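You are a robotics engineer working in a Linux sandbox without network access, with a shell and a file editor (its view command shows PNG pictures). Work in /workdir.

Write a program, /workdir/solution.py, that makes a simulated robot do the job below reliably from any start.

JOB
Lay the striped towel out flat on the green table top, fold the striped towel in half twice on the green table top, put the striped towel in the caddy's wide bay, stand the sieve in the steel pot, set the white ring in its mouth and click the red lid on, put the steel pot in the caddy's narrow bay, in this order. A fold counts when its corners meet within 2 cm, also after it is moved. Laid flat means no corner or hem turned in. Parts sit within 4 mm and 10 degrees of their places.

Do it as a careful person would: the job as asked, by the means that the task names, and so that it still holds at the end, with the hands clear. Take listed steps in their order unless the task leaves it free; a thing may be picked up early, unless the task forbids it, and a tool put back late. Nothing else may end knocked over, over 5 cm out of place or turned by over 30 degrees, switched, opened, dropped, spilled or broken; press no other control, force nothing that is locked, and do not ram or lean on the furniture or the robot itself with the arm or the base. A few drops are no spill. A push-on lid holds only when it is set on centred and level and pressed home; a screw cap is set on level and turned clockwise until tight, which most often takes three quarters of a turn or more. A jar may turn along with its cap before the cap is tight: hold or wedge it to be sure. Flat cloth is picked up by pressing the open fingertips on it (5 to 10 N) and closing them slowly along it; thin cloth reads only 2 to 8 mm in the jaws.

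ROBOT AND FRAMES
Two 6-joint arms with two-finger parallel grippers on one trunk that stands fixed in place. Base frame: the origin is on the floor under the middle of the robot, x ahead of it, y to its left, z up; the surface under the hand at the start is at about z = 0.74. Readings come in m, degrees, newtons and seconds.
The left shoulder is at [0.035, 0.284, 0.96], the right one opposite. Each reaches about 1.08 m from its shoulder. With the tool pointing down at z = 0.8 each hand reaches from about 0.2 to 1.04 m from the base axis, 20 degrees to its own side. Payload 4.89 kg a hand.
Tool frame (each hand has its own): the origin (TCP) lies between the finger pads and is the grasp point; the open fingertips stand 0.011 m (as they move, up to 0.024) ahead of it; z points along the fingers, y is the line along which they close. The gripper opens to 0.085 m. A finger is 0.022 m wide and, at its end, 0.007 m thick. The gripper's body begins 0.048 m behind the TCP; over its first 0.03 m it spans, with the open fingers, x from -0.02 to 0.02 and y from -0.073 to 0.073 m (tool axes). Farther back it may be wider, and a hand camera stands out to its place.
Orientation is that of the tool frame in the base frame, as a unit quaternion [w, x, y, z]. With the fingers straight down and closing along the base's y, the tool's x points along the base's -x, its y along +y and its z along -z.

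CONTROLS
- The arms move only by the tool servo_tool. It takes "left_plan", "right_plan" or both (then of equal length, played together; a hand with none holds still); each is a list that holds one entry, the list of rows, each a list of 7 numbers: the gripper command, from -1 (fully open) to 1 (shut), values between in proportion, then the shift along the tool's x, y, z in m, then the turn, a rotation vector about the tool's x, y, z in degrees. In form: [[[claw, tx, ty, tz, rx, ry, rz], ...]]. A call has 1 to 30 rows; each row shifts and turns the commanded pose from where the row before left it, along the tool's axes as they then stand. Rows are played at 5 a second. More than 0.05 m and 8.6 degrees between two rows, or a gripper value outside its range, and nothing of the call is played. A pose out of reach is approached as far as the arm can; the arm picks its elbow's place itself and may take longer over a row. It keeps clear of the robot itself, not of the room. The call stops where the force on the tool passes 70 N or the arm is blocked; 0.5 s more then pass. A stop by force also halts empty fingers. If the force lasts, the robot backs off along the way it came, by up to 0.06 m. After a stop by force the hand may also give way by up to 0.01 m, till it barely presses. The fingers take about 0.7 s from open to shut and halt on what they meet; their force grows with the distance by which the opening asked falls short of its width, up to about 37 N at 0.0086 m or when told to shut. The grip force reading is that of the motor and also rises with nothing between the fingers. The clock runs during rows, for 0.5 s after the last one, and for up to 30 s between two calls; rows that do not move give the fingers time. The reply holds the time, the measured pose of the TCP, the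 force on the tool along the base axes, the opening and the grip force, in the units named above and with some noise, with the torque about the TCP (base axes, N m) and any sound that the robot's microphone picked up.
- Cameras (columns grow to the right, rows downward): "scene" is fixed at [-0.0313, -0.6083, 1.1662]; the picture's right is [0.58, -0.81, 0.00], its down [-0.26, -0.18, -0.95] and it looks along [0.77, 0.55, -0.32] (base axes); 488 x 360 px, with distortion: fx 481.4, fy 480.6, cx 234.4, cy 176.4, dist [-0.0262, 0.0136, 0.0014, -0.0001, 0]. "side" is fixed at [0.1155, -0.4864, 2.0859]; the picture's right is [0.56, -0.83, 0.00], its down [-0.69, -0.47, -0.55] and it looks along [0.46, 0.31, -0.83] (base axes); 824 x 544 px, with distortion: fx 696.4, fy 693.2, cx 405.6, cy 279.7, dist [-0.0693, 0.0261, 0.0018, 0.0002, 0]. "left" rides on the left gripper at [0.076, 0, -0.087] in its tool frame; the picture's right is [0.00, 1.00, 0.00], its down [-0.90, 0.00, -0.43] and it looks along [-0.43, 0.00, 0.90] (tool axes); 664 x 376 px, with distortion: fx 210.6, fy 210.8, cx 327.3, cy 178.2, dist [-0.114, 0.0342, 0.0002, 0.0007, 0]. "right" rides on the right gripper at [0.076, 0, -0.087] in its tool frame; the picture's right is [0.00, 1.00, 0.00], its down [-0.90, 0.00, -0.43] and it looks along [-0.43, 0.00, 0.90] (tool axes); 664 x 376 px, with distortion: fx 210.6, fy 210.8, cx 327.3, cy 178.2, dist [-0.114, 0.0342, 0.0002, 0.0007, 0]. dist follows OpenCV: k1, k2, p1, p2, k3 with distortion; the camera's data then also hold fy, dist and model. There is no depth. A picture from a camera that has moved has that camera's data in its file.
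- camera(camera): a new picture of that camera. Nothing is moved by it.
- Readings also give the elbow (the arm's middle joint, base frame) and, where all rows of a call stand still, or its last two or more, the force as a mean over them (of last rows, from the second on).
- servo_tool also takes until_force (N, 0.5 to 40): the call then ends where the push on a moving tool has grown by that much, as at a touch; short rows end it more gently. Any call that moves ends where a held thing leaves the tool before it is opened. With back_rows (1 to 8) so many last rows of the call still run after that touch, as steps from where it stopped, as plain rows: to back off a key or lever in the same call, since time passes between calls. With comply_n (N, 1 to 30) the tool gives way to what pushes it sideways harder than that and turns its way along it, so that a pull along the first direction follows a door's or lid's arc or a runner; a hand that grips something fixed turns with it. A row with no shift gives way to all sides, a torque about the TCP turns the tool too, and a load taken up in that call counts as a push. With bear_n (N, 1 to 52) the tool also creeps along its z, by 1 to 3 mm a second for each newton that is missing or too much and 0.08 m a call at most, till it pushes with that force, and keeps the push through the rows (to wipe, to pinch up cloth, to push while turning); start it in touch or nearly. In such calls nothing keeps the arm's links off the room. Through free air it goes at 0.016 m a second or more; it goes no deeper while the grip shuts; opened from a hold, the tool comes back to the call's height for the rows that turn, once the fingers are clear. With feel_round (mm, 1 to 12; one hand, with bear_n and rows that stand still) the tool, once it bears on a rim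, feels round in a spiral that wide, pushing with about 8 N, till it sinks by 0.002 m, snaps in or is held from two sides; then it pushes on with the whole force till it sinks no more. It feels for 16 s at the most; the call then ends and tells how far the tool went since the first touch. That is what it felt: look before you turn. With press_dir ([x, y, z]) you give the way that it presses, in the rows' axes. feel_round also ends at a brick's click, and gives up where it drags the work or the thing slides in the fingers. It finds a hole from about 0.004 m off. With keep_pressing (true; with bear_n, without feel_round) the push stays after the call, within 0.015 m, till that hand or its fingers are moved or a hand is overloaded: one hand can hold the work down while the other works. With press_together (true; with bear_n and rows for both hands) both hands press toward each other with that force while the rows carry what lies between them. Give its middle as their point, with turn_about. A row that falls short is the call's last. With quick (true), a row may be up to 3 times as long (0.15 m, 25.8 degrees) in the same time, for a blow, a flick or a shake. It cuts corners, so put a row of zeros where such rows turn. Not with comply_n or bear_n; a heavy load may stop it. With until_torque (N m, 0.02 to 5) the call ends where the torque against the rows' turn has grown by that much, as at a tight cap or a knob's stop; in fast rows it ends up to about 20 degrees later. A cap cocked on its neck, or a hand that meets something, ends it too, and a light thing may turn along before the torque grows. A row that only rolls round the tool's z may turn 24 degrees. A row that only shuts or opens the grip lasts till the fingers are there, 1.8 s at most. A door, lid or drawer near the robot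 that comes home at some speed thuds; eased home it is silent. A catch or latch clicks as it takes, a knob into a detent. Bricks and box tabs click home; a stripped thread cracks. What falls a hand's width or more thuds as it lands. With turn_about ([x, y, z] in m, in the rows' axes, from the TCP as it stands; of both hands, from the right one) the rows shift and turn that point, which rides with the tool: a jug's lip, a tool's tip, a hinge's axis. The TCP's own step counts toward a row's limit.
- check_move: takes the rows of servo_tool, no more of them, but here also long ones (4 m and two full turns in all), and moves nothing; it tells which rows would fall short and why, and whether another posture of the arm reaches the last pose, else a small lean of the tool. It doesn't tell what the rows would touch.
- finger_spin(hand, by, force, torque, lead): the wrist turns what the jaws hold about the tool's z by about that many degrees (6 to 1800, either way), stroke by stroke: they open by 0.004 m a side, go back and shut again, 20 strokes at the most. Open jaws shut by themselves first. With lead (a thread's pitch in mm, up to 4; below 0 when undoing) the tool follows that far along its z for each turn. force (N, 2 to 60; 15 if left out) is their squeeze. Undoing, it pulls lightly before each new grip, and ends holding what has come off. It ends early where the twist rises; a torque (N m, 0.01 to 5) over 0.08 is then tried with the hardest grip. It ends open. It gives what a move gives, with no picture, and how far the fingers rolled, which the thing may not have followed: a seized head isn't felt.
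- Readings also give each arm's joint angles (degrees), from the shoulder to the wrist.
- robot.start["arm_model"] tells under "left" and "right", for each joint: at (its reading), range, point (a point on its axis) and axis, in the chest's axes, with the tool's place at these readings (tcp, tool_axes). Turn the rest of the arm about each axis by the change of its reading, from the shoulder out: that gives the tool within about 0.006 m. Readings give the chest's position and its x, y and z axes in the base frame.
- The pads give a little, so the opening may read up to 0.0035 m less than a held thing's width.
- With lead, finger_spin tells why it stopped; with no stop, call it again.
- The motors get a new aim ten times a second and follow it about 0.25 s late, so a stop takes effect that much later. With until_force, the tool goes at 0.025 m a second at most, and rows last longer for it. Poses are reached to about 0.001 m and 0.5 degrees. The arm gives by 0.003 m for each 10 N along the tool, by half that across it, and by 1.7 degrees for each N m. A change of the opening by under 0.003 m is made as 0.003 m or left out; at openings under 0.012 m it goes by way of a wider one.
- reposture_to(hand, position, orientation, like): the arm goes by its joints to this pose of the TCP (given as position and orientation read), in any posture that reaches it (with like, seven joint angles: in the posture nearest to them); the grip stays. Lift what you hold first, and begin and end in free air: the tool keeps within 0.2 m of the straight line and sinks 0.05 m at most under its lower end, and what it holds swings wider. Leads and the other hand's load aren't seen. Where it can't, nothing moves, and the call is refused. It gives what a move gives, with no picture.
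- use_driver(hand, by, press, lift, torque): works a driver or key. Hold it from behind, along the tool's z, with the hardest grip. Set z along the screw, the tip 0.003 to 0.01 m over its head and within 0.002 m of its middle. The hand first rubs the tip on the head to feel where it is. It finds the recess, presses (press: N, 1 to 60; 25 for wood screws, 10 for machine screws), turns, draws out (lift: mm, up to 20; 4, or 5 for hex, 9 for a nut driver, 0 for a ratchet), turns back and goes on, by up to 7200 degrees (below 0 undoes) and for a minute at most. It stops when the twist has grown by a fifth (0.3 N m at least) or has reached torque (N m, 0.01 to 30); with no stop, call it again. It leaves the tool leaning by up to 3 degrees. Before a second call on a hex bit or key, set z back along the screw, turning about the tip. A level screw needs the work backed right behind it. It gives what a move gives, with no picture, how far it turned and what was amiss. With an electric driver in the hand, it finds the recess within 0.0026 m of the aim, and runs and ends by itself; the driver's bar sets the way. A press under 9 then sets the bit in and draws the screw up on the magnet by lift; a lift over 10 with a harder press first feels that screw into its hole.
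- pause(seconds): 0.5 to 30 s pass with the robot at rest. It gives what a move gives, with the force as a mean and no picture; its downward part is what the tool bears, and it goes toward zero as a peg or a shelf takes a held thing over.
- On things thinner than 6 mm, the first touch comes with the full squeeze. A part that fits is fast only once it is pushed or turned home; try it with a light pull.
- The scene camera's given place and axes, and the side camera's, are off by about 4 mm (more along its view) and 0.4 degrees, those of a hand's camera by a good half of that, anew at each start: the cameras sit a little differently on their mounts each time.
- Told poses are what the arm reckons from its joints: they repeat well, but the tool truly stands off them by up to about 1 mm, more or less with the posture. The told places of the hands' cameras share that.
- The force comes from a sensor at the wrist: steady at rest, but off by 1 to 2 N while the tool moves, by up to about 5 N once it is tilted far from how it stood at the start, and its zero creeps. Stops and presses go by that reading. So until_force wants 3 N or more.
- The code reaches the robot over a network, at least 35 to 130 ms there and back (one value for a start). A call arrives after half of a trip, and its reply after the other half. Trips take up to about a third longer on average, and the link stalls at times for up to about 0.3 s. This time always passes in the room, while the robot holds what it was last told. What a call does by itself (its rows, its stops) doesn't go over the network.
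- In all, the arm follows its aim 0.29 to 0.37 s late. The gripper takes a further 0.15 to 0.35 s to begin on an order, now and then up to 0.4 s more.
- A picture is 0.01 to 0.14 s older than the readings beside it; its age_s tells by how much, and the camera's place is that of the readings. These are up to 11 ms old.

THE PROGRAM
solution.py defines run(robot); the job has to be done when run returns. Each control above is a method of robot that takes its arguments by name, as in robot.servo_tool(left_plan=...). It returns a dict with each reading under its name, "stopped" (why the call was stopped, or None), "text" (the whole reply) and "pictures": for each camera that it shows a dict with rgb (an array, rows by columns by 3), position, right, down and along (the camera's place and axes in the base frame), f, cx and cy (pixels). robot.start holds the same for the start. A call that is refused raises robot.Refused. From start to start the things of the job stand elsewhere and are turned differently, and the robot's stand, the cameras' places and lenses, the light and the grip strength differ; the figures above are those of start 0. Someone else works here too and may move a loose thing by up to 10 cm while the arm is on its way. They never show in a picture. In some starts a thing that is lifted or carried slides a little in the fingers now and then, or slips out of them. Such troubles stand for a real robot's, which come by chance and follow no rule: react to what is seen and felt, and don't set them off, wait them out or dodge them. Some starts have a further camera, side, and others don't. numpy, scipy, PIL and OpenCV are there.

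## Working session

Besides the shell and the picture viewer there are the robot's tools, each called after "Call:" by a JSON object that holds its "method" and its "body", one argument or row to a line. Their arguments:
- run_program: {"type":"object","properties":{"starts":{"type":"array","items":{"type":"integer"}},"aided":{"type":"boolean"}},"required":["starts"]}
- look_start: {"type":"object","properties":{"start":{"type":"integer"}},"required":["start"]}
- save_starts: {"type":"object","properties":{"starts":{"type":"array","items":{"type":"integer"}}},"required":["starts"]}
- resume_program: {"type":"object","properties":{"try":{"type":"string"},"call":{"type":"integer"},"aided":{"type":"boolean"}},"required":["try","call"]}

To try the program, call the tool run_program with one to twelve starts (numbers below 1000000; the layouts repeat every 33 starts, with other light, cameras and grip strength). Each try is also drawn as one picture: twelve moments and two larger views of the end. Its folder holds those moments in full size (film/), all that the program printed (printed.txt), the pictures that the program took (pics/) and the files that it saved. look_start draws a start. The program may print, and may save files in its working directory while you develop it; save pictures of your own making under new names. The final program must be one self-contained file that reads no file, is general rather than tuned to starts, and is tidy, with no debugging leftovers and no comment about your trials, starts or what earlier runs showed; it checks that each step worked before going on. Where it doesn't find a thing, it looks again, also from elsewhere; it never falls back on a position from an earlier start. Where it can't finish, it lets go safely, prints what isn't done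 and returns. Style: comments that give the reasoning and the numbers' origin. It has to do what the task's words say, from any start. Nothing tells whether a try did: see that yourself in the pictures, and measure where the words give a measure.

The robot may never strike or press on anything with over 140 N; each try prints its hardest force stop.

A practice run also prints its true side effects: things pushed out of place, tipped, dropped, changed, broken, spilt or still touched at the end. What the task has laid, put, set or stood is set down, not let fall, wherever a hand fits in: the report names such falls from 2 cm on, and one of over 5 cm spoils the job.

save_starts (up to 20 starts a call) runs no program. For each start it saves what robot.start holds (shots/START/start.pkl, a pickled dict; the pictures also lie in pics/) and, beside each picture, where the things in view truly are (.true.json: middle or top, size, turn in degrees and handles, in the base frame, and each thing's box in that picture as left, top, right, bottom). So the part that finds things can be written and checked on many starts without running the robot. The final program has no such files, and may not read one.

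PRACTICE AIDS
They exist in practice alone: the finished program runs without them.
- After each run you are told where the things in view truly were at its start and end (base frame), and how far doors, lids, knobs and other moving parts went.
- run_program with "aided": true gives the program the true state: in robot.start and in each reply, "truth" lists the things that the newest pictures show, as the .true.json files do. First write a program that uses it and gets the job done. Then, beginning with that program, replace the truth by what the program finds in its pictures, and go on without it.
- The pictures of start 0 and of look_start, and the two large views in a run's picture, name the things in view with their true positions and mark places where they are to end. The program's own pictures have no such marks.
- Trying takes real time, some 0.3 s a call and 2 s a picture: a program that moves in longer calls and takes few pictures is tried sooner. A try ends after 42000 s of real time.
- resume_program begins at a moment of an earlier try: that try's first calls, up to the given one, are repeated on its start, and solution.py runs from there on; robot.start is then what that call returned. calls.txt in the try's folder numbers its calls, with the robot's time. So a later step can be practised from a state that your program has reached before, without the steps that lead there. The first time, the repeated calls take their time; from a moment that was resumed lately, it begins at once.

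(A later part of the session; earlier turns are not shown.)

```bash
cd /workdir; cat src/c_see.py
```

```text
# ----------------------------------------------------------------------------------------------
# Seeing the table: a hand camera's picture is redrawn as a map of a level plane.
# ----------------------------------------------------------------------------------------------

# Where the open gripper stands in its own camera's picture (left half; the right is its mirror).
OWN_FINGER = np.array([(0, 376), (0, 362), (122, 262), (172, 246), (226, 198), (263, 198),
                       (263, 252), (246, 292), (262, 303), (332, 303), (332, 376)])


def disc(radius_px):
    size = 2 * int(round(radius_px)) + 1
    return cv2.getStructuringElement(cv2.MORPH_ELLIPSE, (size, size))


def grow(mask, radius_px):
    return cv2.dilate(mask.astype(np.uint8), disc(radius_px)) > 0


def shrink(mask, radius_px):
    return cv2.erode(mask.astype(np.uint8), disc(radius_px)) > 0


def blobs(mask, least_px):
    count, labels, stats, _ = cv2.connectedComponentsWithStats(mask.astype(np.uint8))
    return [labels == i for i in range(1, count) if stats[i, cv2.CC_STAT_AREA] >= least_px]


def outline(mask):
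    """The (row, column) pixels round the mask's largest blob."""
    contours, _ = cv2.findContours(mask.astype(np.uint8), cv2.RETR_EXTERNAL, cv2.CHAIN_APPROX_NONE)
    return max(contours, key=cv2.contourArea)[:, 0, ::-1]


def filled(mask):
    out = np.zeros(mask.shape, np.uint8)
    contours, _ = cv2.findContours(mask.astype(np.uint8), cv2.RETR_EXTERNAL, cv2.CHAIN_APPROX_NONE)
    cv2.drawContours(out, contours, -1, 1, -1)
    return out > 0


class Map:
    """A picture redrawn on the plane at height z; rows run along x, columns along y.

    Colours are judged by logarithms of channel ratios, taken relative to the table's own colour,
    which drops out brightness, shadows and the camera's colour cast.
    """

    def __init__(self, picture, z=TABLE_Z + 0.002, box=(0.5, 1.26, -0.56, 0.86), cell=0.002, jaws_open=True):
        self.origin, self.cell = np.array([box[0], box[2]]), cell
        self.eye = np.asarray(picture["position"], float)
        xs, ys = np.arange(box[0], box[1], cell), np.arange(box[2], box[3], cell)
        self.xy = np.stack(np.meshgrid(xs, ys, indexing="ij"), -1)
        points = np.dstack([self.xy, np.full(self.xy.shape[:2], z)])
        uv = np.nan_to_num(project(picture, points), nan=-9).astype(np.float32)
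        rgb = picture["rgb"]
        free = np.ones(rgb.shape[:2], np.uint8)
        mirror = np.array([rgb.shape[1] - 9, 0]) + OWN_FINGER * [-1, 1]
        for side in (OWN_FINGER, mirror) if jaws_open else ():
            cv2.fillPoly(free, [side.astype(np.int32)], 0)
        self.seen = shrink(cv2.remap(free, uv, None, cv2.INTER_NEAREST), 1)
        self.rgb = cv2.remap(rgb, uv, None, cv2.INTER_LINEAR)
        green, warm, light = self.tones(self.rgb)
        g, w, li = self.tones(rgb)
        top = (g > 0.1) & (w < 0.25) & (li > np.log(50)) & (free > 0)
        if top.sum() < 500:
            top = free > 0
        self.green = green / max(np.median(g[top]), 0.1)    # 1 on the table, 0 on grey and blue
        self.warm = warm - np.median(w[top])                # red over blue
        self.light = light - np.median(li[top])
        self.table = self.seen & (self.green > 0.5) & (np.abs(self.warm) < 0.27)
        self.brass = (self.green > 0.55) & (self.warm > 0.27)
        self.red = (self.green < -1.2) & (self.warm > 0.7)

    @staticmethod
    def tones(rgb):
        r, g, b = np.moveaxis(np.log(cv2.GaussianBlur(rgb.astype(np.float32), (0, 0), 0.6) + 4), -1, 0)
        return g - (r + b) / 2, r - b, (r + g + b) / 3

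    def px(self, metres):
        return metres / self.cell

    def place(self, pixels):
        return self.origin + np.asarray(pixels) * self.cell

    def sample(self, layer, xy):
        """The layer's values at places (any shape, last axis x and y)."""
        i = np.rint((np.asarray(xy) - self.origin) / self.cell).astype(int)
        return layer[np.clip(i[..., 0], 0, layer.shape[0] - 1), np.clip(i[..., 1], 0, layer.shape[1] - 1)]

    def cloth(self):
        """What is white or blue, or a stain on white; specks and lines under 4 mm are left out."""
        # Stains are as warm as wood or yellow cloth, but under 4 cm across.
        others = blobs(self.seen & (self.warm > 0.36), 0.0015 / self.cell ** 2)
        cloth = ((self.green < 0.5) | (self.light > 0.4) | (self.warm < -0.33)) & self.seen & (self.light > -0.75)
        if others:
            cloth &= ~grow(np.any(others, 0), self.px(0.002))
        return grow(shrink(cloth, self.px(0.002)), self.px(0.002)) & cloth

    def front_edge(self, y):
        """The x of the table's front edge near y. The camera has to be over the table: from in front,
        the edge's face and the shelf below it would be taken for the top."""
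        top = self.top() & self.table & (np.abs(self.xy[..., 1] - y) < 0.2)
        return float(np.percentile(self.xy[top.argmax(0), 0, 0][top.any(0)], 30)) - self.cell / 2

    def top(self):
        """The table top with all that stands on it: the hull of the large green patches."""
        patches = blobs(shrink(self.table, self.px(0.006)), 0.01 / self.cell ** 2)
        out = np.zeros(self.table.shape, np.uint8)
        if patches:
            points = np.argwhere(grow(np.any(patches, 0), self.px(0.006)))[:, ::-1]
            cv2.fillConvexPoly(out, cv2.convexHull(points.astype(np.int32)), 1)
        return out > 0


# ----------------------------------------------------------------------------------------------
# Seeing the towel
# ----------------------------------------------------------------------------------------------

# Measured on the flat towel: its size, and the band that holds the two blue stripes, as distances
# from a short hem.
TOWEL_LONG, TOWEL_SHORT = 0.40, 0.27
STRIPES = (0.025, 0.053)


def patch(us, vs):
    return np.array([(u, v) for u in us for v in vs]) / 1000


class Corner:
    """A corner of the towel, with the directions in which its short and its long hem leave it."""

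    def __init__(self, xy, short, long, score):
        self.xy, self.short, self.long, self.score = xy, short, long, score
        self.inward = unit(short + long)


class Towel:
    """The towel's silhouette in a map: the blob of cloth that has most blue."""

    def __init__(self, view):
        self.view = view
        top = view.top()
        cloth = view.cloth() & top
        self.blue = cloth & (view.warm < -0.25) & (view.green < 0.6)
        # In a heap the stripes may all be hidden; then the largest bright blob is taken.
        bright = cloth & (view.light > 0.25)
        worth = [((b & self.blue).sum() + 0.02 * (b & bright).sum(), b) for b in blobs(cloth, 0.004 / view.cell ** 2)]
        merit, best = max(worth, key=lambda w: w[0], default=(0, None))
        self.found = merit * view.cell ** 2 > 1e-4
        if not self.found:
            return
        self.mask = filled(best)
        self.blue &= self.mask
        self.white = self.mask & ~self.blue
        self.bare = view.seen & ~self.mask
        self.rim = view.place(outline(self.mask))
        self.area = self.mask.sum() * view.cell ** 2
        self.centre = view.xy[self.mask].mean(0)
        self.whole = not (grow(self.mask, 4) & ~view.seen).any()
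        self.obstacles = shrink(top & view.seen & ~view.table & ~grow(self.mask, view.px(0.008)), 1)

    def share(self, layer, origin, u, v, points):
        """The share of a patch (in the axes u and v from origin) that lies on the layer."""
        return float(self.view.sample(layer, origin + points[:, :1] * u + points[:, 1:] * v).mean())

    def corners(self):
        """Corners on the silhouette, best first.

        A corner shows a white hem, then the stripes running out at the long hem, and table along
        both hems. That pattern is tried at every convex place of the rim, in every direction and
        mirrored; the product of the parts' shares is the score.
        """
        inner = np.arange(5, 30, 6)
        parts = [(self.white, patch(inner, (5, 10, 15, 20)), 1.0),
                 (self.blue, patch(inner, (28, 31, 46, 49)), 0.85),
                 (self.white, patch(inner, (59, 65)), 1.0),
                 (self.bare, patch(np.arange(-2, 32, 6), (-5, -10)), 1.0),
                 (self.bare, patch((-5, -10), np.arange(0, 54, 7)), 1.0)]
        ring = np.array([heading(a) for a in range(0, 360, 20)]) * 0.012
        convex = self.view.sample(self.mask, self.rim[:, None] + ring).mean(1) < 0.42
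        spots = self.rim[convex]
        angles = np.arange(0, 360, 6)
        u = np.array([heading(a) for a in angles] * 2)
        v = np.array([heading(a + side) for side in (90, -90) for a in angles])
        score = np.ones((len(spots), len(u)))
        for layer, points, full in parts:
            offsets = points[None, :, :1] * u[:, None] + points[None, :, 1:] * v[:, None]
            score *= np.minimum(1, self.view.sample(layer, spots[:, None, None] + offsets).mean(-1) / full)
        out = []
        while score.size and score.max() > 0.3:
            i = score.max(1).argmax()
            near = np.linalg.norm(spots - spots[i], axis=1) < 0.03
            best = score[i].max()
            # Neighbouring places and directions that fit about as well are averaged.
            same = (u @ u[score[i].argmax()] > 0.9) & (v @ v[score[i].argmax()] > 0.9)
            weight = np.maximum(score - 0.85 * best, 0) * near[:, None] * same
            short = unit(weight.sum(0) @ u)
            out.append(Corner(weight.sum(1) @ spots / weight.sum(), short, unit(weight.sum(0) @ v), best))
            score[near] = 0
        return out

    def tip(self, xy):
        """A place on the rim as a makeshift corner that points away from the cloth round it."""
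        near = self.view.xy[self.mask & (np.linalg.norm(self.view.xy - xy, axis=-1) < 0.04)]
        inward = bearing(near.mean(0) - xy)
        return Corner(np.asarray(xy, float), heading(inward - 45), heading(inward + 45), 0.0)

    def tips(self):
        """The silhouette's outermost places, farthest from its middle first."""
        places = [self.rim[(self.rim @ heading(a)).argmax()] for a in range(0, 360, 45)]
        return [self.tip(p) for p in sorted(places, key=lambda p: -dist(p, self.centre))]

    def stripe_run(self, corner):
        """How much of the two stripes runs on unbroken from a corner; 1 is the whole short hem."""
        _, labels = cv2.connectedComponents(self.blue.astype(np.uint8), connectivity=4)
        points = patch((10, 20, 30), np.arange(22, 58, 2))
        own = np.unique(self.view.sample(labels, corner.xy + points[:, :1] * corner.short + points[:, 1:] * corner.long))
        run = (self.view.xy[np.isin(labels, own[own > 0])] - corner.xy) @ corner.short
        counts = np.histogram(run, np.arange(0.01, TOWEL_SHORT - 0.02, 0.01))[0]
        return float(np.minimum(1, counts / max(1, 0.85 * np.median(counts[:8]))).mean())

    def long_hems(self, corners):
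        """Pairs (left, right) of corners with a straight long hem between them, best first.

        The far end need not look like a corner: it is enough that the silhouette comes to a point
        there. Of two flaps, the one whose stripes are whole lies on top and lifts off freely.
        """
        out = []
        for c in corners:
            if c.score < 0.45:
                continue
            reach = (self.rim - c.xy) @ c.long
            reach[np.abs((self.rim - c.xy) @ c.short) > 0.065] = 0
            ends = [e for e in corners if abs(dist(e.xy, c.xy) - TOWEL_LONG) < 0.025 and e.score > 0.45
                    and unit(e.xy - c.xy) @ c.long > 0.98 and e.long @ c.long < -0.9]
            end = ends[0] if ends else self.tip(self.rim[reach.argmax()])
            along = unit(end.xy - c.xy)
            inward = across(along) * np.sign(across(along) @ c.short)
            covered = self.share(self.mask, c.xy, along, inward, patch(np.arange(30, 350, 10), (18,)))
            striped = self.share(self.blue, end.xy, -along, inward, patch(np.arange(15, 70, 3), (0, 6, 12, 18)))
            log('   cand', c.xy, round(c.score, 2), dist(end.xy, c.xy), covered, striped, self.stripe_run(c))  #DBG
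            # An end that shows stripes may be curled in further than one that doesn't.
            if not (-0.06 if striped > 0.07 else -0.03) < dist(end.xy, c.xy) - TOWEL_LONG < 0.04 or covered < 0.9:
                continue
            end = Corner(end.xy, inward, -along, end.score)
            merit = 0.2 * c.score + end.score + 6 * self.stripe_run(c) + 0.2 * (striped > 0.07)
            # The hem that trailed behind in the last lay is the near one, and the likelier to be clean.
            merit += 0.4 * (inward[0] > 0.9) - 30 * max(0, TOWEL_LONG + 0.005 - dist(end.xy, c.xy)) * (end.score > 0)
            if abs(along[1]) > 0.3:
                out.append((merit, sorted((c, end), key=lambda k: -k.xy[1])))
        return [pair for _, pair in sorted(out, key=lambda o: -o[0])]

    def frame(self):
        """The corners of the four-sided figure fitted to the rim: near right, near left, far left,
        far right. Lines are fitted to the middle of each side, as the corners are blurred."""
        box = cv2.boxPoints(cv2.minAreaRect((self.rim * 1000).astype(np.float32))).astype(float) / 1000
        box = box[np.argsort([bearing(p - box.mean(0)) % 360 for p in box])][[2, 1, 0, 3]]
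        lines = []
        for a, b in zip(box, np.roll(box, -1, 0)):
            u = unit(b - a)
            along, off = (self.rim - a) @ u / dist(a, b), np.abs((self.rim - a) @ across(u))
            side = self.rim[(along > 0.05) & (along < 0.95) & (off < 0.025)]
            if len(side) < 5:
                return box
            ux, uy, x, y = cv2.fitLine((side * 1000).astype(np.float32), cv2.DIST_L1, 0, 0.01, 0.01).ravel()
            if abs(u @ [ux, uy]) < 0.8:
                return box
            lines.append((across([ux, uy]), across([ux, uy]) @ [x, y] / 1000))
        return np.array([np.linalg.solve([m[0], n[0]], [m[1], n[1]]) for m, n in zip(lines[-1:] + lines, lines)], float)

    def misfit(self):
        """How far the rim falls short of the fitted figure, anywhere along it."""
        frame = self.frame()
        sides = np.concatenate([np.linspace(a, b, 30) for a, b in zip(frame, np.roll(frame, -1, 0))])
        return np.linalg.norm(sides[:, None] - self.rim, axis=-1).min(1).max()

    def shaped(self, layers):
        """Whether the silhouette is that of the flat towel (1 layer) or of a neat fold (2 or 4).
        A hem that misses its mate by 2 cm makes the folded side 1 cm longer."""
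        frame = self.frame()
        sides = np.sort(np.linalg.norm(frame - np.roll(frame, -1, 0), axis=1))
        # Blur adds some 4 mm all round, and the towel stays a little stretched where it is laid.
        wanted = 1.03 * np.repeat([TOWEL_SHORT / min(layers, 2), TOWEL_LONG / max(layers / 2, 1)], 2)
        over = {1: (0.012, 0.012), 2: (0.009, 0.019), 4: (0.011, 0.013)}[layers]
        log('shape?', layers, sides.astype(float), self.misfit(), self.recess())  #DBG
        fits = (sides > wanted - 0.014).all() and (sides < wanted + np.repeat(over, 2)).all()
        return fits and self.misfit() < (0.009 if layers == 1 else 0.013) and (layers < 4 or self.recess() < 0.016)

    def open_end(self):
        """The direction in which the twice folded towel has its hems: that of its stripes."""
        a, b, c, d = self.frame()
        length = unit(max((b + c - a - d, c + d - a - b), key=np.linalg.norm))
        return length if ((self.view.xy[self.blue] - self.centre) @ length).sum() > 0 else -length

    def recess(self):
        """How far the top layer of the twice folded towel ends short of those under it, at either side."""
        axes = np.array([self.open_end(), across(self.open_end())]).T
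        cloth, blue = [(self.view.xy[layer] - self.centre) @ axes for layer in (self.mask, self.blue)]
        gaps = []
        for side in (-0.045, 0.045):
            ends = [points[np.abs(points[:, 1] - side) < 0.015, 0] for points in (cloth, blue)]
            if not all(map(len, ends)):
                return np.inf
            gaps.append(np.percentile(ends[0], 99.5) - np.percentile(ends[1], 98) - STRIPES[0])
        return max(gaps)


def mount_error(picture):
    """How far a hand camera sits off its told place, as (right, down), from a picture of the shut jaws.
    It is some 2 mm, and a fold would double that. The slit between the grey pads gives the one
    direction, and the edge where they end the other."""
    # That edge is at (0.011, 0, -0.0135) in the tool frame, which is this far down and along from the camera.
    down, along = 0.027, 0.0943
    u, v = project(picture, picture["position"] + down * picture["down"] + along * picture["along"])
    grey = cv2.GaussianBlur(picture["rgb"].mean(2).astype(np.float32), (0, 0), 0.7)

    def mean(columns, rows):
        return cv2.remap(grey, *np.float32(np.meshgrid(columns, rows)), cv2.INTER_LINEAR).mean()

    steps, rows = np.arange(-14, 14, 0.25), v - np.arange(14, 27)
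    slit = max(u + steps, key=lambda c: min(mean(c - 3, rows), mean(c + 3, rows)) - mean(c, rows))
    columns = slit + np.array([-8, -6, -4, 4, 6, 8])
    end = max(v + steps, key=lambda r: mean(columns, r - 1) - mean(columns, r + 1))
    return np.array([u - slit, v - end]) * along / picture["f"]


def corner_near(picture, guess, pointing, z, front):
    """From a close picture: the corner of the cloth near `guess` that points along `pointing`, or None."""
    box = (guess[0] - 0.08, guess[0] + 0.08, guess[1] - 0.08, guess[1] + 0.08)
    view = Map(picture, z, box, cell=0.001, jaws_open=False)
    # The steel things are as grey as the cloth, so only the patch that lies behind the corner counts.
    behind = np.linalg.norm(view.xy - guess + 0.025 * unit(pointing), axis=-1) < 0.02
    cloth = max(blobs(view.cloth() & (view.xy[..., 0] > front), 0.0005 / view.cell ** 2), key=lambda b: (b & behind).sum(), default=None)
    if cloth is None:
        return None
    cloth &= np.linalg.norm(view.xy - guess, axis=-1) < 0.045
    if not cloth.any():
        return None
    points = view.xy[cloth]
    reach = points @ unit(pointing)
    # Blur rounds the corner off by about 2 mm.
    corner = points[reach > reach.max() - 0.0015].mean(0) + 0.002 * unit(pointing)
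    # Round a true corner about a quarter is cloth, and most of the rest is bare table.
    ring = corner + 0.012 * np.array([heading(a) for a in range(0, 360, 10)])
    bare = view.sample(view.table, ring) | (ring[:, 0] < front + 0.002)
    dbg_corner(view, cloth, guess, corner, bare.mean())  #DBG
    return corner if bare.mean() > 0.4 and dist(corner, guess) < 0.04 else None


def edge_near(picture, front, y):
    """From a close picture taken over the table: the x of its front edge at y, or `front` if it is hidden."""
    view = Map(picture, TABLE_Z, (front - 0.015, front + 0.015, y - 0.01, y + 0.01), cell=0.0005, jaws_open=False)
    on_top = view.table.mean(1) > 0.5
    # The floor's colour bleeds 2 mm into the top's.
    return front - 0.017 + view.cell * (~on_top).sum() if on_top[-6:].all() and not on_top[2:8].any() else front
```

```bash
cd /workdir; ls runs/033_start327; cat dev/offs2.py; python3 dev/offs2.py 033; cat src/z_debug.py
```

```text
calls.txt
film
film.png
log.txt
pics
printed.txt
solution.py
v002.png
v011.png
v020.png
v022.png
v029.png
v038.png
v047.png
v056.png
v063.png
v065.png
v068.png
v070.png
v072.png
v074.png
v077.png
v079.png
v081.png
v083.png
v086.png
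v088.png
v090.png
v092.png
v095.png
v097.png
v099.png
v101.png
v104.png
v106.png
v108.png
v110.png
v113.png
v115.png
v117.png
v119.png
v122.png
v124.png
v126.png
v128.png
v131.png
v133.png
v135.png
v137.png
v140.png
v142.png
v144.png
v146.png
v149.png
v151.png
v153.png
v155.png
v158.png
v160.png
v162.png
v164.png
v167.png
v169.png
v171.png
v173.png
v176.png
v178.png
v180.png
v182.png
v185.png
v187.png
v189.png
v191.png
v194.png
v196.png
v198.png
v200.png
v203.png
v205.png
v207.png
v209.png
v212.png
v214.png
v216.png
v218.png
v221.png
v223.png
v225.png
v227.png
v230.png
v232.png
v234.png
v236.png
v239.png
v241.png
v243.png
v245.png
v248.png
v250.png
v252.png
v254.png
v257.png
v259.png
v261.png
v263.png
v266.png
v268.png
v270.png
v272.png
v275.png
v277.png
v279.png
v281.png
v284.png
v286.png
v288.png
v290.png
# offs2.py RUN.. : per attempt, corner offsets (mm) in the towel's own axes. Layers bottom->top: far-left, near-left, near-right, far-right
import sys,glob,re,numpy as np,ast
np.set_printoptions(linewidth=200,suppress=True)
r=lambda v:np.round(1000*np.asarray(v)).astype(int).tolist()
def attempts(d):
    last=None; out=[]; shape=None; n=None; var={}
    for l in open(d+'/log.txt'):
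        if l.startswith('{'): var=ast.literal_eval(l)
        m=re.match(r'\s+TRUE (\[\[.*?\]\])',l)
        if m: last=np.array(ast.literal_eval(m[1]))
        m=re.match(r'\[(\d+)\] cam',l)
        if m: n=int(m[1])
        w=l.split()[0] if l.split() else ''
        if w=='FLAT': out.append([])
        if w in('FLAT','FOLD1','TURNED','FOLD2','TURNED2','STOWED'): out[-1].append([w,last,l,n,None]); shape=None
        if w=='shape?' and out and out[-1]:
            e=out[-1][-1]
            if e[3]==n and e[4] is None: e[4]=l.strip()[7:]
            shape=(n,l.strip()[7:])
        if w in('FLAT','STOWED','FOLD1','FOLD2') and out[-1][-1][4] is None and prev_shape and prev_shape[0]==n: out[-1][-1][4]=prev_shape[1]
        if w=='shape?': prev_shape=(n,l.strip()[7:])
        elif 'prev_shape' not in dir(): prev_shape=None
    return var,out
def order_of(f):
    o=np.argsort(f[:,0]); near=sorted(o[:2],key=lambda i:f[i,1]); far=sorted(o[2:],key=lambda i:f[i,1])
    return [far[1],near[1],near[0],far[0]]
if __name__=='__main__':
  for run in sys.argv[1].split(','):
    for d in sorted(glob.glob(f'runs/{run}_start*'),key=lambda d:int(d.split('start')[-1])):
        s=d.split('start')[-1]
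        if sys.argv[2:] and s not in sys.argv[2:]: continue
        var,atts=attempts(d)
        for k,st in enumerate(atts):
            if st[0][1] is None: continue
            o=order_of(st[0][1]); print(f'{s}.{k}',{a:b for a,b in var.items() if a not in('limit','redo')} or '')
            for w,c,l,n,shape in st:
                c=c[o]; sh=(shape or '').replace('0.','.')
                if w=='FLAT': print(f'   FLAT[{n}] z',r(c[:,2]-0.74),'sides',r([np.linalg.norm(c[i]-c[(i+1)%4]) for i in range(4)]),sh)
                elif w=='FOLD1': print(f'   F1[{n}] L',r(c[1]-c[0]),'R',r(c[2]-c[3]),'zb',r(c[[0,3],2]-0.74),sh)
                elif w!='TURNED':
                    # u = towards the open end
                    sg=np.array([1,1,1]) if w=='FOLD2' else np.array([-1,-1,1])
                    print(f'   {w}[{n}]',[r((x-c[0])*sg) for x in c[1:]],'z0',r(c[0,2]-0.74),'max',r(np.linalg.norm(c[:,None]-c,axis=-1).max()),l.split()[1] if w=='STOWED' else '',sh if w!='TURNED2' else '')
313.0 
   FLAT[38] z [1, 9, 2, 1] sides [271, 409, 275, 411] 1 [.2755, .2765, .4113, .4145] .0062 .0015
   F1[63] L [0, 0, 2] R [-1, 2, 4] zb [1, 1] 1 [.1374, .141, .4192, .4195] .0046 .0029
   FOLD2[87] [[0, 0, 2], [0, -2, 3], [0, -4, 8]] z0 1 max 9  2 [.1386, .14, .2068, .2101] .0032 .0049
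   TURNED2[93] [[1, 0, 2], [0, -2, 3], [0, -4, 7]] z0 1 max 8  
   STOWED[114] [[2, 0, 2], [1, -1, 3], [0, -4, 8]] z0 6 max 9 True 4 [.1355, .1387, .2037, .2066] .0044 .0029
314.0 
   FLAT[118] z [5, 1, 1, 4] sides [275, 416, 277, 409] 1 [.2749, .2773, .4143, .418] .0035 .003
   F1[143] L [1, -3, 4] R [0, 2, 3] zb [4, 3] 1 [.1378, .1392, .4128, .4227] .0066 .001
   FOLD2[169] [[-3, -2, 1], [-3, -2, 3], [-4, -3, 4]] z0 1 max 6  2 [.1378, .1426, .2038, .211] .0032 .0057
   TURNED2[175] [[-4, -1, 1], [-3, -1, 3], [-6, -2, 4]] z0 1 max 7  
   STOWED[196] [[-2, -1, 2], [-1, 0, 3], [-4, -1, 5]] z0 6 max 6 True 4 [.1338, .1378, .204, .204] .0027 .0048
320.0 
   FLAT[46] z [1, 1, 1, 4] sides [275, 418, 275, 413] 1 [.2779, .2784, .41, .4202] .0042 .0012
   F1[71] L [-2, 3, 10] R [3, 3, 6] zb [1, 4] 1 [.1381, .1426, .42, .42] .008 .003
   FOLD2[97] [[5, 2, 0], [1, -1, 6], [2, 3, 8]] z0 1 max 9  2 [.1376, .1406, .2095, .2096] .0045 .004
   TURNED2[103] [[5, 1, 0], [0, -1, 6], [2, 3, 8]] z0 1 max 9  
   STOWED[124] [[6, 0, 0], [2, -3, 6], [2, 0, 8]] z0 6 max 9 True 4 [.1329, .1364, .2018, .2083] .0043 .0033
321.0 
   FLAT[158] z [2, 1, 1, 7] sides [274, 411, 276, 403] 1 [.278, .2782, .4085, .4186] .0075 .0016
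   F1[183] L [-6, -6, 18] R [-1, 2, 7] zb [1, 3] 1 [.14, .142, .4101, .4224] .0108 .0013
   FOLD2[209] [[-4, -1, 6], [-3, -3, 7], [-2, -4, 11]] z0 1 max 12  2 [.1396, .1398, .2098, .212] .0041 .0038
   TURNED2[215] [[-4, 0, 5], [-3, -1, 7], [-3, -2, 11]] z0 1 max 12  
   STOWED[236] [[0, 0, 1], [1, 0, 3], [-1, -2, 6]] z0 7 max 6 True 4 [.1335, .1365, .2039, .2069] .004 .0015
322.0 
   FLAT[68] z [1, 1, 1, 1] sides [275, 417, 278, 415] 1 [.2814, .2817, .4221, .424] .0034 .0029
   F1[93] L [-5, 2, 16] R [2, 6, 8] zb [1, 1] 1 [.1418, .1425, .4209, .4241] .0075 .005
   FOLD2[121] [[2, -1, 2], [-4, -4, 2], [-4, 2, 18]] z0 1 max 19  2 [.1395, .1418, .2095, .2133] .0043 .0054
   TURNED2[127] [[2, -2, 2], [-4, -4, 2], [-3, 3, 19]] z0 1 max 19  
   STOWED[148] [[4, -1, 2], [-3, -3, 2], [-7, 3, 23]] z0 6 max 24 True 4 [.1391, .1396, .2082, .2136] .0067 .0051
323.0 
   FLAT[47] z [2, 1, 1, 5] sides [278, 416, 275, 413] 1 [.282, .282, .4173, .4203] .0046 .001
   F1[72] L [0, -1, 2] R [0, 1, 1] zb [2, 3] 1 [.1418, .1419, .4187, .4239] .005 .0012
   FOLD2[96] [[-1, 0, 2], [2, 2, 2], [1, 1, 4]] z0 1 max 4  2 [.139, .1434, .2113, .2115] .0076 .0018
   TURNED2[102] [[-1, 0, 2], [2, 2, 2], [1, 1, 4]] z0 1 max 4  
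   STOWED[123] [[0, -1, 2], [2, -1, 3], [-2, -3, 4]] z0 6 max 5 True 4 [.1351, .1353, .1996, .2064] .0047 .0044
324.0 
   FLAT[51] z [1, 1, 1, 5] sides [275, 414, 273, 406] 1 [.2761, .2812, .4094, .4214] .0073 .0014
   F1[76] L [-1, 2, 2] R [1, 7, 4] zb [1, 5] 1 [.1372, .1404, .415, .4237] .0074 .0011
   FOLD2[100] [[1, 2, 1], [-5, -5, 2], [-2, -3, 2]] z0 1 max 9  2 [.1396, .144, .2073, .2108] .004 .0033
   TURNED2[106] [[2, 2, 1], [-5, -3, 2], [-2, -2, 2]] z0 1 max 9  
   STOWED[127] [[4, 2, 1], [-5, -4, 2], [-4, -2, 3]] z0 6 max 11 True 4 [.136, .1361, .2016, .2069] .0065 .007
325.0 
   FLAT[129] z [6, 10, 8, 8] sides [271, 412, 272, 407] 1 [.274, .274, .4072, .4116] .008 .001
   F1[154] L [-6, -1, 2] R [-2, -2, 0] zb [7, 5] 1 [.1372, .1411, .4084, .4176] .0072 .0013
   FOLD2[180] [[-1, 4, 4], [3, -2, 5], [0, -4, 5]] z0 1 max 8  2 [.1398, .1411, .2074, .2146] .0087 .0044
   TURNED2[186] [[0, 5, 3], [3, -2, 4], [-1, -3, 4]] z0 1 max 8  
   STOWED[207] [[1, 4, 4], [2, -3, 4], [-3, -5, 4]] z0 6 max 10 True 4 [.1329, .1385, .206, .2061] .0033 .0029
326.0 
   FLAT[57] z [3, 1, 1, 3] sides [275, 415, 274, 410] 1 [.276, .2761, .411, .4193] .0057 .003
   F1[82] L [-1, -5, 6] R [-1, -2, 1] zb [3, 1] 1 [.14, .1401, .4129, .4197] .0066 .003
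   FOLD2[108] [[-5, -2, 1], [-1, -4, 3], [-5, -5, 4]] z0 3 max 8  2 [.1421, .1423, .2038, .214] .0087 .0049
   TURNED2[114] [[-5, -1, 1], [-2, -3, 3], [-5, -3, 4]] z0 3 max 7  
   STOWED[135] [[-1, -1, 2], [0, -6, 4], [-8, -7, 5]] z0 7 max 12 True 4 [.135, .1418, .2036, .2064] .0032 .007
328.0 
   FLAT[209] z [4, 1, 14, 2] sides [268, 409, 269, 403] 1 [.2754, .2763, .4095, .4149] .0083 .0016
   F1[234] L [2, -3, 10] R [-4, 2, 2] zb [1, 1] 1 [.1357, .1431, .4111, .4193] .0082 .0031
   FOLD2[260] [[-3, -2, 11], [-6, -2, 16], [-7, -7, 18]] z0 1 max 21  2 [.1388, .1402, .2068, .2097] .0036 .0052
   TURNED2[266] [[-3, 0, 9], [-6, 0, 14], [-8, -4, 15]] z0 1 max 17  
   STOWED[287] [[-2, -1, 10], [-4, -2, 14], [-8, -7, 14]] z0 6 max 18 True 4 [.1314, .1364, .2014, .2019] .004 .0049
329.0 
   FLAT[40] z [1, 12, 1, 1] sides [274, 412, 276, 410] 1 [.2754, .2755, .4099, .4123] .0034 .0013
   F1[65] L [-2, 4, 1] R [1, 5, 7] zb [1, 1] 1 [.138, .1383, .411, .4168] .0055 .0048
   FOLD2[91] [[3, 2, 2], [-3, -3, 2], [-1, -3, 7]] z0 1 max 8  2 [.1365, .1418, .2035, .2114] .0072 .0043
   TURNED2[97] [[4, 2, 2], [-3, -3, 2], [-2, -2, 7]] z0 1 max 9  
   STOWED[118] [[6, 2, 3], [-4, -4, 2], [-3, -3, 8]] z0 6 max 12 True 4 [.1375, .1378, .2036, .2105] .0065 .007
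def draw_towel(t, corners=(), label='', marks=(), box=(0.58,1.14,-0.14,0.58), k=1.0):
    v=t.view; im=v.rgb[:,:,::-1].copy(); im[~v.seen]//=3
    im=cv2.resize(im,None,fx=k,fy=k,interpolation=cv2.INTER_CUBIC)
    P=lambda xy:(int(round(((xy[1]-v.origin[1])/v.cell+.5)*k-.5)),int(round(((xy[0]-v.origin[0])/v.cell+.5)*k-.5)))
    if t.found:
        cv2.polylines(im,[np.array([P(p) for p in t.rim])],True,(255,0,255),1)
        for c in corners:
            cv2.line(im,P(c.xy),P(c.xy+0.03*c.short),(0,0,255),1); cv2.line(im,P(c.xy),P(c.xy+0.05*c.long),(0,255,255),1)
            cv2.putText(im,f'{c.score:.2f}',P(c.xy-0.02*c.inward-[0,0.02]),0,0.35,(0,0,0),1)
    for m in marks: cv2.circle(im,P(m),3,(0,0,255),1)
    a=P((box[0],box[2])); b=P((box[1],box[3])); im=im[max(a[1],0):b[1],max(a[0],0):b[0]].copy()
    cv2.putText(im,label,(3,12),0,0.4,(0,0,0),3); cv2.putText(im,label,(3,12),0,0.4,(0,255,255),1)
    return im


import time as _time, os as _os, json as _json
np.set_printoptions(precision=4, suppress=True, linewidth=200)
_DBG = {'n': 0, 't': 0.0, 'k': 0, 'quiet': False}
RESUME = False
VAR = {}
def log(*a):
    if _DBG['quiet']: return
    with open('log.txt', 'a') as f:
        print(*[np.round(x, 4).tolist() if isinstance(x, (np.ndarray, np.floating, float)) else x for x in a], file=f)
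def dbg_call(arms, what, hands):
    r = arms.reply; _DBG['n'] += 1
    extra = [l for l in r['text'].split('\n') if not l.startswith(('left_', 'right_', 'chest', 'time_s')) and 'joints allow' not in l]
    log(f"[{_DBG['n']}] t={r['time_s']} +{r['time_s']-_DBG['t']:.1f} {what}", *[f"| {h[0]} {r[h+'_position']} e={np.round(1000*(arms.pose(h)[0]-arms.aim[h][0]),1).tolist()} F={np.round(arms.force(h),1).tolist()} w={r[h+'_gripper_width']}" for h in hands], *(['!!', r['stopped']] if r['stopped'] else []), *extra)
    _DBG['t'] = r['time_s']
    if r['time_s'] > VAR.get('limit', 1e9): VAR['limit'] = 1e9; raise Trouble('dev time limit')
def dbg_picture(camera, r):
    _DBG['n'] += 1; log(f"[{_DBG['n']}] cam {camera}")
    _DBG['truth'] = {x['name']: x for x in r.get('truth', [])}
    for x in r.get('truth', []):
        if 'towel' in x['name'] and not _DBG.get('notowel'):
            c = np.array(x['own_corners']); d = lambda i, j: round(1000*dist(c[i], c[j]))
            log('   TRUE', c, 'open', x['lies_open'], 'top', x['top_z'], 'd01,23,03,12,02,13', [d(0,1), d(2,3), d(0,3), d(1,2), d(0,2), d(1,3)])
def dbg_truth(arms):
    if 'truth' in arms.robot.start: arms.picture('left')
def dbg_towel(t, name=''):
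    _DBG['k'] += 1
    tr = _DBG.get('truth', {}).get('striped towel')
    cv2.imwrite(f"v{_DBG['n']:03d}.png", draw_towel(t, t.corners() if t.found else (), f"{_DBG['n']} {t.area/0.108:.2f}" if t.found else '', marks=tr['own_corners'] if tr else (), k=1.5))
_PN = {'sieve': 'brass sieve', 'ring': 'splash ring', 'lid': 'washer lid', 'pot': 'steel pot'}
def dbg_part(part, xy):
    t = _DBG.get('truth', {}).get(_PN[part.name])
    if t: log('   PART', part.name, 'err mm', np.round(1000*(xy - t['centre'][:2]), 1))
def dbg_parts(arms):
    if 'truth' not in arms.robot.start: return
    arms.picture('right')
    for k, n in _PN.items():
        t = _DBG['truth'].get(n)
        if t: log('   TRUE', k, t['centre'], t['tilt'], t['foot_top_z'])
def dbg_pics(arms, cams):
    for c in cams:
        try: arms.picture(c)
        except Exception as e: log('nocam', c)
def dbg_corner(view, cloth, guess, corner, bare):
    tr = _DBG.get('truth', {}).get('striped towel')
    im = view.rgb[:, :, ::-1].copy(); k = 2
    im = cv2.resize(im, None, fx=k, fy=k, interpolation=cv2.INTER_CUBIC)
    P = lambda xy: (int(round(((xy[1]-view.origin[1])/view.cell+.5)*k-.5)), int(round(((xy[0]-view.origin[0])/view.cell+.5)*k-.5)))
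    cv2.polylines(im, [np.array([P(p) for p in view.place(outline(cloth))])], True, (255, 0, 255), 1)
    cv2.circle(im, P(corner), 5, (0, 255, 255), 1)
    err = ''
    if tr:
        for c in tr['own_corners']: cv2.circle(im, P(c), 3, (0, 0, 255), 1)
        err = np.round(1000*min((corner - c[:2] for c in tr['own_corners']), key=np.linalg.norm))
    log('   corner', corner, 'vs guess', np.round(1000*(corner-guess)), 'vs true', err, 'bare', bare)
    cv2.imwrite(f"c{_DBG['n']:03d}.png", im)
def variant():
    import fcntl
    try:
        with open('/tmp/ctr','r+') as f:
            fcntl.flock(f,fcntl.LOCK_EX); v=int(f.read()); f.seek(0); f.write(str(v+1))
        out=_json.load(open('/tmp/var.json')); out=out[v%len(out)]
    except Exception: out={}
    log(out); return out
```

```bash
cd /workdir; cat src/f_parts.py
```

```text
# ----------------------------------------------------------------------------------------------
# Putting the pot together, with the right hand
# ----------------------------------------------------------------------------------------------

EYE = np.array([0.076, 0.0, -0.087])    # the hand's camera in the tool frame
EYE_HEIGHT = 0.18                       # over what it measures; the held sieve then clears the pot by 3 cm

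# Where each part's foot is once it is in place, over the pot's own foot: the sieve on the pot's floor,
# the ring with its skirt in the mouth, the lid over the ring.
SEAT = {SIEVE: 0.004, RING: 0.05, LID: 0.047}


class PotJob:
    def __init__(self, arms):
        self.arms = arms
        self.bias = np.zeros(2)         # the camera's error, along the tool's x and y
        self.seen_at = {}
        self.caddy = None
        self.top = POT                  # the uppermost part of the pot as far as it is built
        self.picture = self.load = None
        self.offset = self.sunk = 0.0
        self.snapped = False

    def go(self, *way, **options):
        whole = self.arms.move({"right": list(way)}, **options)
        self.snapped |= any(word in self.arms.heard() for word in ("snap", "click"))
        return whole

    def yaw(self):
        return 45 + wrap(bearing(self.arms.aim["right"][1][:, 1]) - 135)

    def foot(self, part):
        return TABLE_Z + (SEAT.get(part, 0) if part is self.top else 0)

    # ---- looking

    def look_down(self, xy, z, yaw, opening=None):
        """A picture with the camera right over xy at height z."""
        p, axes = carry_pose("right", (xy[0], min(xy[1], RIGHT_HANDS_SIDE), z) - hand_axes(yaw) @ EYE, yaw)
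        now = self.arms.aim["right"][0]
        rise = [To(at(now, min(p[2], TABLE_Z + 0.14)))] if now[2] < min(p[2], TABLE_Z + 0.14) - 0.01 else []
        self.go(*rise, To(p, axes, opening), To(), quick=not self.load)
        self.picture = self.arms.picture("right")
        return self.picture

    def find_caddy(self):
        """The caddy, seen from just inside its near wall: from there its outline is its rim alone."""
        guesses = [self.caddy] if self.caddy else [Caddy(self.arms.robot.start["pictures"][h]) for h in HANDS[::-1]]
        places = [c.centre for c in guesses if c.found] + [(0.85, y) for y in (-0.25, 0.0)]
        for xy in places:
            for z in (1.12, 1.15):
                caddy = Caddy(self.look_down(np.array(xy) - [0.1, 0], z, 0, OPEN))
                if not caddy.found:
                    break
                self.caddy = caddy
                if caddy.whole and dist(caddy.centre, self.picture["position"][:2]) < 0.18:
                    return caddy
                xy = caddy.centre
        raise Trouble("the caddy wasn't found")

    def locate(self, part, yaw=None):
        """The part's middle, measured from right above it; it is searched for if it isn't where it was."""
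        foot, yaw = self.foot(part), np.clip(self.yaw(), -90, 90) if yaw is None else yaw
        lookouts = [(0.68, -0.22), (0.7, -0.02), (0.66, -0.35), (0.8, -0.2), (0.78, 0.15)]
        xy = self.seen_at.get(part)
        for _ in range(12):
            if xy is not None:
                picture = self.look_down(xy, foot + part.face + EYE_HEIGHT, yaw)
            elif lookouts:
                picture = self.look_down(lookouts.pop(0), TABLE_Z + 0.32, 0)
            else:
                break
            close, xy = xy is not None, spot(picture, part, foot)
            if close and xy is not None and dist(xy, picture["position"][:2]) < 0.012:
                self.seen_at[part] = centre(picture, part, xy, foot) - hand_axes(yaw)[:2, :2] @ self.bias
                dbg_part(part, self.seen_at[part])  #DBG
                return self.seen_at[part]
            if not close:
                for other in (SIEVE, RING, LID, POT):
                    place = spot(picture, other, self.foot(other))
                    self.seen_at[other] = self.seen_at.get(other) if place is None else place
        raise Trouble(f"the {part.name} wasn't found standing on the table")

    def calibrate(self):
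        """The camera sits some 2 mm off its stated place. That error turns with the hand, so half the
        difference between two opposite looks at the pot gives it."""
        for _ in range(3):
            places = [self.locate(POT, yaw) for yaw in (-90, 90)]
            if dist(*places) < 0.016:
                self.bias = hand_axes(90)[:2, :2].T @ (places[1] - places[0]) / 2
                self.seen_at[POT] = np.mean(places, 0)
                log('bias', self.bias)  #DBG
                return
        raise Trouble("the pot didn't stay where it was seen")

    def clear_yaw(self, part, xy):
        """The closing line that keeps the fingers' links (6.5 cm to each side) clear of the neighbours."""
        things = [(p, 0) for p in self.caddy.rim()]
        for other in (SIEVE, RING, LID, POT):
            place = spot(self.picture, other, self.foot(other))
            if place is not None and dist(place, xy) > 0.03:
                things.append((place, other.radius))

        def room(yaw):
            line = xy + np.outer(np.linspace(-0.055, 0.055, 12), heading(yaw + 90))
            gap = min(np.linalg.norm(line - p, axis=1).min() - r for p, r in things)
            return min(gap, 0.035) - 2e-5 * abs(yaw - self.yaw())

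        return max(range(-90, 91, 10), key=room)

    # ---- handling

    def grip_height(self, part, foot):
        return foot + part.height - part.bite + tip_length(part.width)

    def height(self):
        return self.arms.pose("right")[0][2]

    def holds(self, part):
        """The pads give, so the opening reads up to 3.5 mm under the width."""
        return -0.005 < self.arms.width("right") - part.width < 0.002

    def home_in(self, xy, z):
        """Takes out what the rows' rounding has left; the arm doesn't answer to less than 0.6 mm."""
        miss = at(xy, z) - self.arms.pose("right")[0]
        if np.abs(miss[:2]).max() > 0.0006:
            self.go(To(self.arms.aim["right"][0] + 0.8 * miss))

    def lower(self, z):
        """Goes straight down to z or to the first touch; True if there was no touch."""
        return self.go(To(self.arms.aim["right"][0] + (z - self.height()) * UP), until_force=4)

    def release(self, part):
        self.load = None
        # Inside the pot's 43 mm mouth the fingers have room to open by 5 mm.
        self.go(To(opening=part.width + (0.005 if part is SIEVE else 0.012)))
        self.go(To(at(self.arms.aim["right"][0], max(self.height() + 0.03, TABLE_Z + 0.11)), rows=3))

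    def pick(self, part):
        xy = self.locate(part)
        axes, z = hand_axes(self.clear_yaw(part, xy)), self.grip_height(part, self.foot(part))
        above = z + part.bite + 0.007
        self.go(To(at(xy, max(z + 0.06, TABLE_Z + 0.11)), axes, part.width + 0.016), To(at(xy, above), rows=2), To())
        self.home_in(xy, above)
        if self.lower(z):
            self.go(To(opening=part.width + 0.003), To(opening=0), To())
            if self.holds(part):
                # The jaws centre the part along their closing line; across it, it stays where it was.
                p, axes = self.arms.pose("right")
                self.load, self.offset = part, (xy - p[:2]) @ axes[:2, 0]
                self.sunk = z - p[2]
                return True
        self.release(part)
        return False

    def put_back(self, part):
        """Stands the held part where it was taken from."""
        xy, z = self.seen_at[part], self.grip_height(part, self.foot(part))
        self.go(To(at(self.arms.aim["right"][0], TABLE_Z + 0.15)), To(at(xy, TABLE_Z + 0.15)), To(at(xy, z + 0.02)))
        self.lower(z - 0.015)
        self.release(part)

    def let_go(self):
        if self.load:
            self.put_back(self.load)

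    def set_on(self, part):
        """Lowers the held part onto the pot; True if it has gone down to its seat."""
        xy = self.locate(self.top)
        if not self.holds(part):
            return False
        xy = xy - self.offset * self.arms.aim["right"][1][:2, 0]
        seat = self.grip_height(part, TABLE_Z + SEAT[part]) - self.sunk
        above = self.grip_height(part, self.foot(self.top) + self.top.height + 0.005)
        self.go(To(at(xy, above + 0.015)), To(at(xy, above), rows=2), To())
        self.home_in(xy, above)
        if part is SIEVE:
            # The fingers thicken 7 mm above their tips and would jam in the mouth, so they stop 4 mm
            # inside it, and the sieve settles the last 6 mm by itself.
            self.lower(seat + 0.006)
            log('gap', part.name, self.height() - seat)  #DBG
            return self.holds(part) and self.height() - seat < 0.01
        self.lower(seat - 0.004)
        log('gap', part.name, self.height() - seat)  #DBG
        # The play is under half a millimetre, so the way in is mostly found by feel; the lid has to
        # find it twice, over the ring and over the pot's rim.
        for _ in range(3):
            if self.holds(part) and 0.004 < self.height() - seat < 0.02:
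                self.go(To(rows=5), bear_n=8, feel_round=3)
                log('gap felt', part.name, self.height() - seat)  #DBG
        return self.holds(part) and self.height() - seat < 0.004

    def press(self, newtons):
        """Bears down, then takes back the arm's give of 0.3 mm for each newton."""
        self.go(To(rows=6), bear_n=newtons)
        self.go(To(self.arms.aim["right"][0] + 0.0003 * newtons * UP))

    def touch_top(self, opening, newtons):
        """Presses the fingertips on the uppermost part; gives how far it stands over its seat."""
        xy = self.seen_at[self.top]
        z = self.foot(self.top) + self.top.height + tip_length(opening)
        self.go(To(at(xy, z + 0.04), opening=opening), To(rows=4), To(at(xy, z + 0.012)))
        self.lower(z - 0.004)
        self.press(newtons)
        proud = self.height() - z
        log('proud', self.top.name, proud)  #DBG
        self.go(To(at(xy, z + 0.04)))
        return proud

    def fit(self, part, under):
        """Takes a part to its seat on the part under it, and checks it there."""
        for _ in range(6):
            if self.load is not part and not self.pick(part):
                continue
            self.top, self.snapped = under, False
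            if not self.set_on(part):
                self.put_back(part) if self.holds(part) else self.release(part)
                continue
            if part is LID:
                # It begins to slide in the jaws at about 30 N; more is given with the fingertips.
                self.press(22)
            self.release(part)
            if part is SIEVE:
                xy = self.locate(POT)
                knob = Map(self.picture, TABLE_Z + SEAT[SIEVE] + SIEVE.height, around(xy, 0.006), 0.0005)
                log('knob', (knob.warm > 0.27).mean())  #DBG
                if (knob.warm > 0.27).mean() > 0.3:
                    return
                continue
            self.top, self.seen_at[part] = part, self.seen_at[under]
            self.locate(part)
            # Opened by 32 mm, the fingertips stand on the ring's flange.
            if part is RING and self.touch_top(0.032, 8) < 0.002:
                return
            if part is LID and (self.snapped or self.touch_top(0, 50) < 0.002):
                return
        raise Trouble(f"the {part.name} isn't seated")

    def assemble(self):
        self.find_caddy()
        self.calibrate()
        for part, under in ((SIEVE, POT), (RING, POT), (LID, RING)):
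            self.fit(part, under)
            dbg_parts(self.arms)  #DBG

    def stow(self):
        """Lifts the pot by its lid, which also tries the lid, and stands it in the narrow bay."""
        foot = TABLE_Z + CADDY_FLOOR + SEAT[LID]
        for _ in range(4):
            caddy = self.find_caddy()
            if not self.pick(LID):
                continue
            floor = self.grip_height(LID, foot) - self.sunk
            xy, clear = caddy.narrow_bay - hand_axes(0)[:2, :2] @ self.bias, floor + CADDY_RIM + 0.01
            self.go(To(at(self.arms.aim["right"][0], clear), rows=3), To(at(xy, clear), rows=8), To())
            if not self.holds(LID):
                self.release(LID)
                continue
            if self.lower(floor - 0.006):
                # Nothing has met the floor, so the lid has come off by itself.
                self.seen_at[RING] = self.seen_at[LID]
                self.fit(LID, RING)
                continue
            log('floor', self.height() - floor)  #DBG
            if self.height() > floor + 0.012:
                self.put_back(LID)
                continue
            self.release(LID)
            place = spot(self.look_down(xy, foot + LID.face + EYE_HEIGHT, self.yaw()), LID, foot)
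            dbg_parts(self.arms)  #DBG
            if place is not None and abs((place - xy) @ caddy.narrow_side) < 0.015:
                return
        raise Trouble("the pot isn't in the narrow bay")
```

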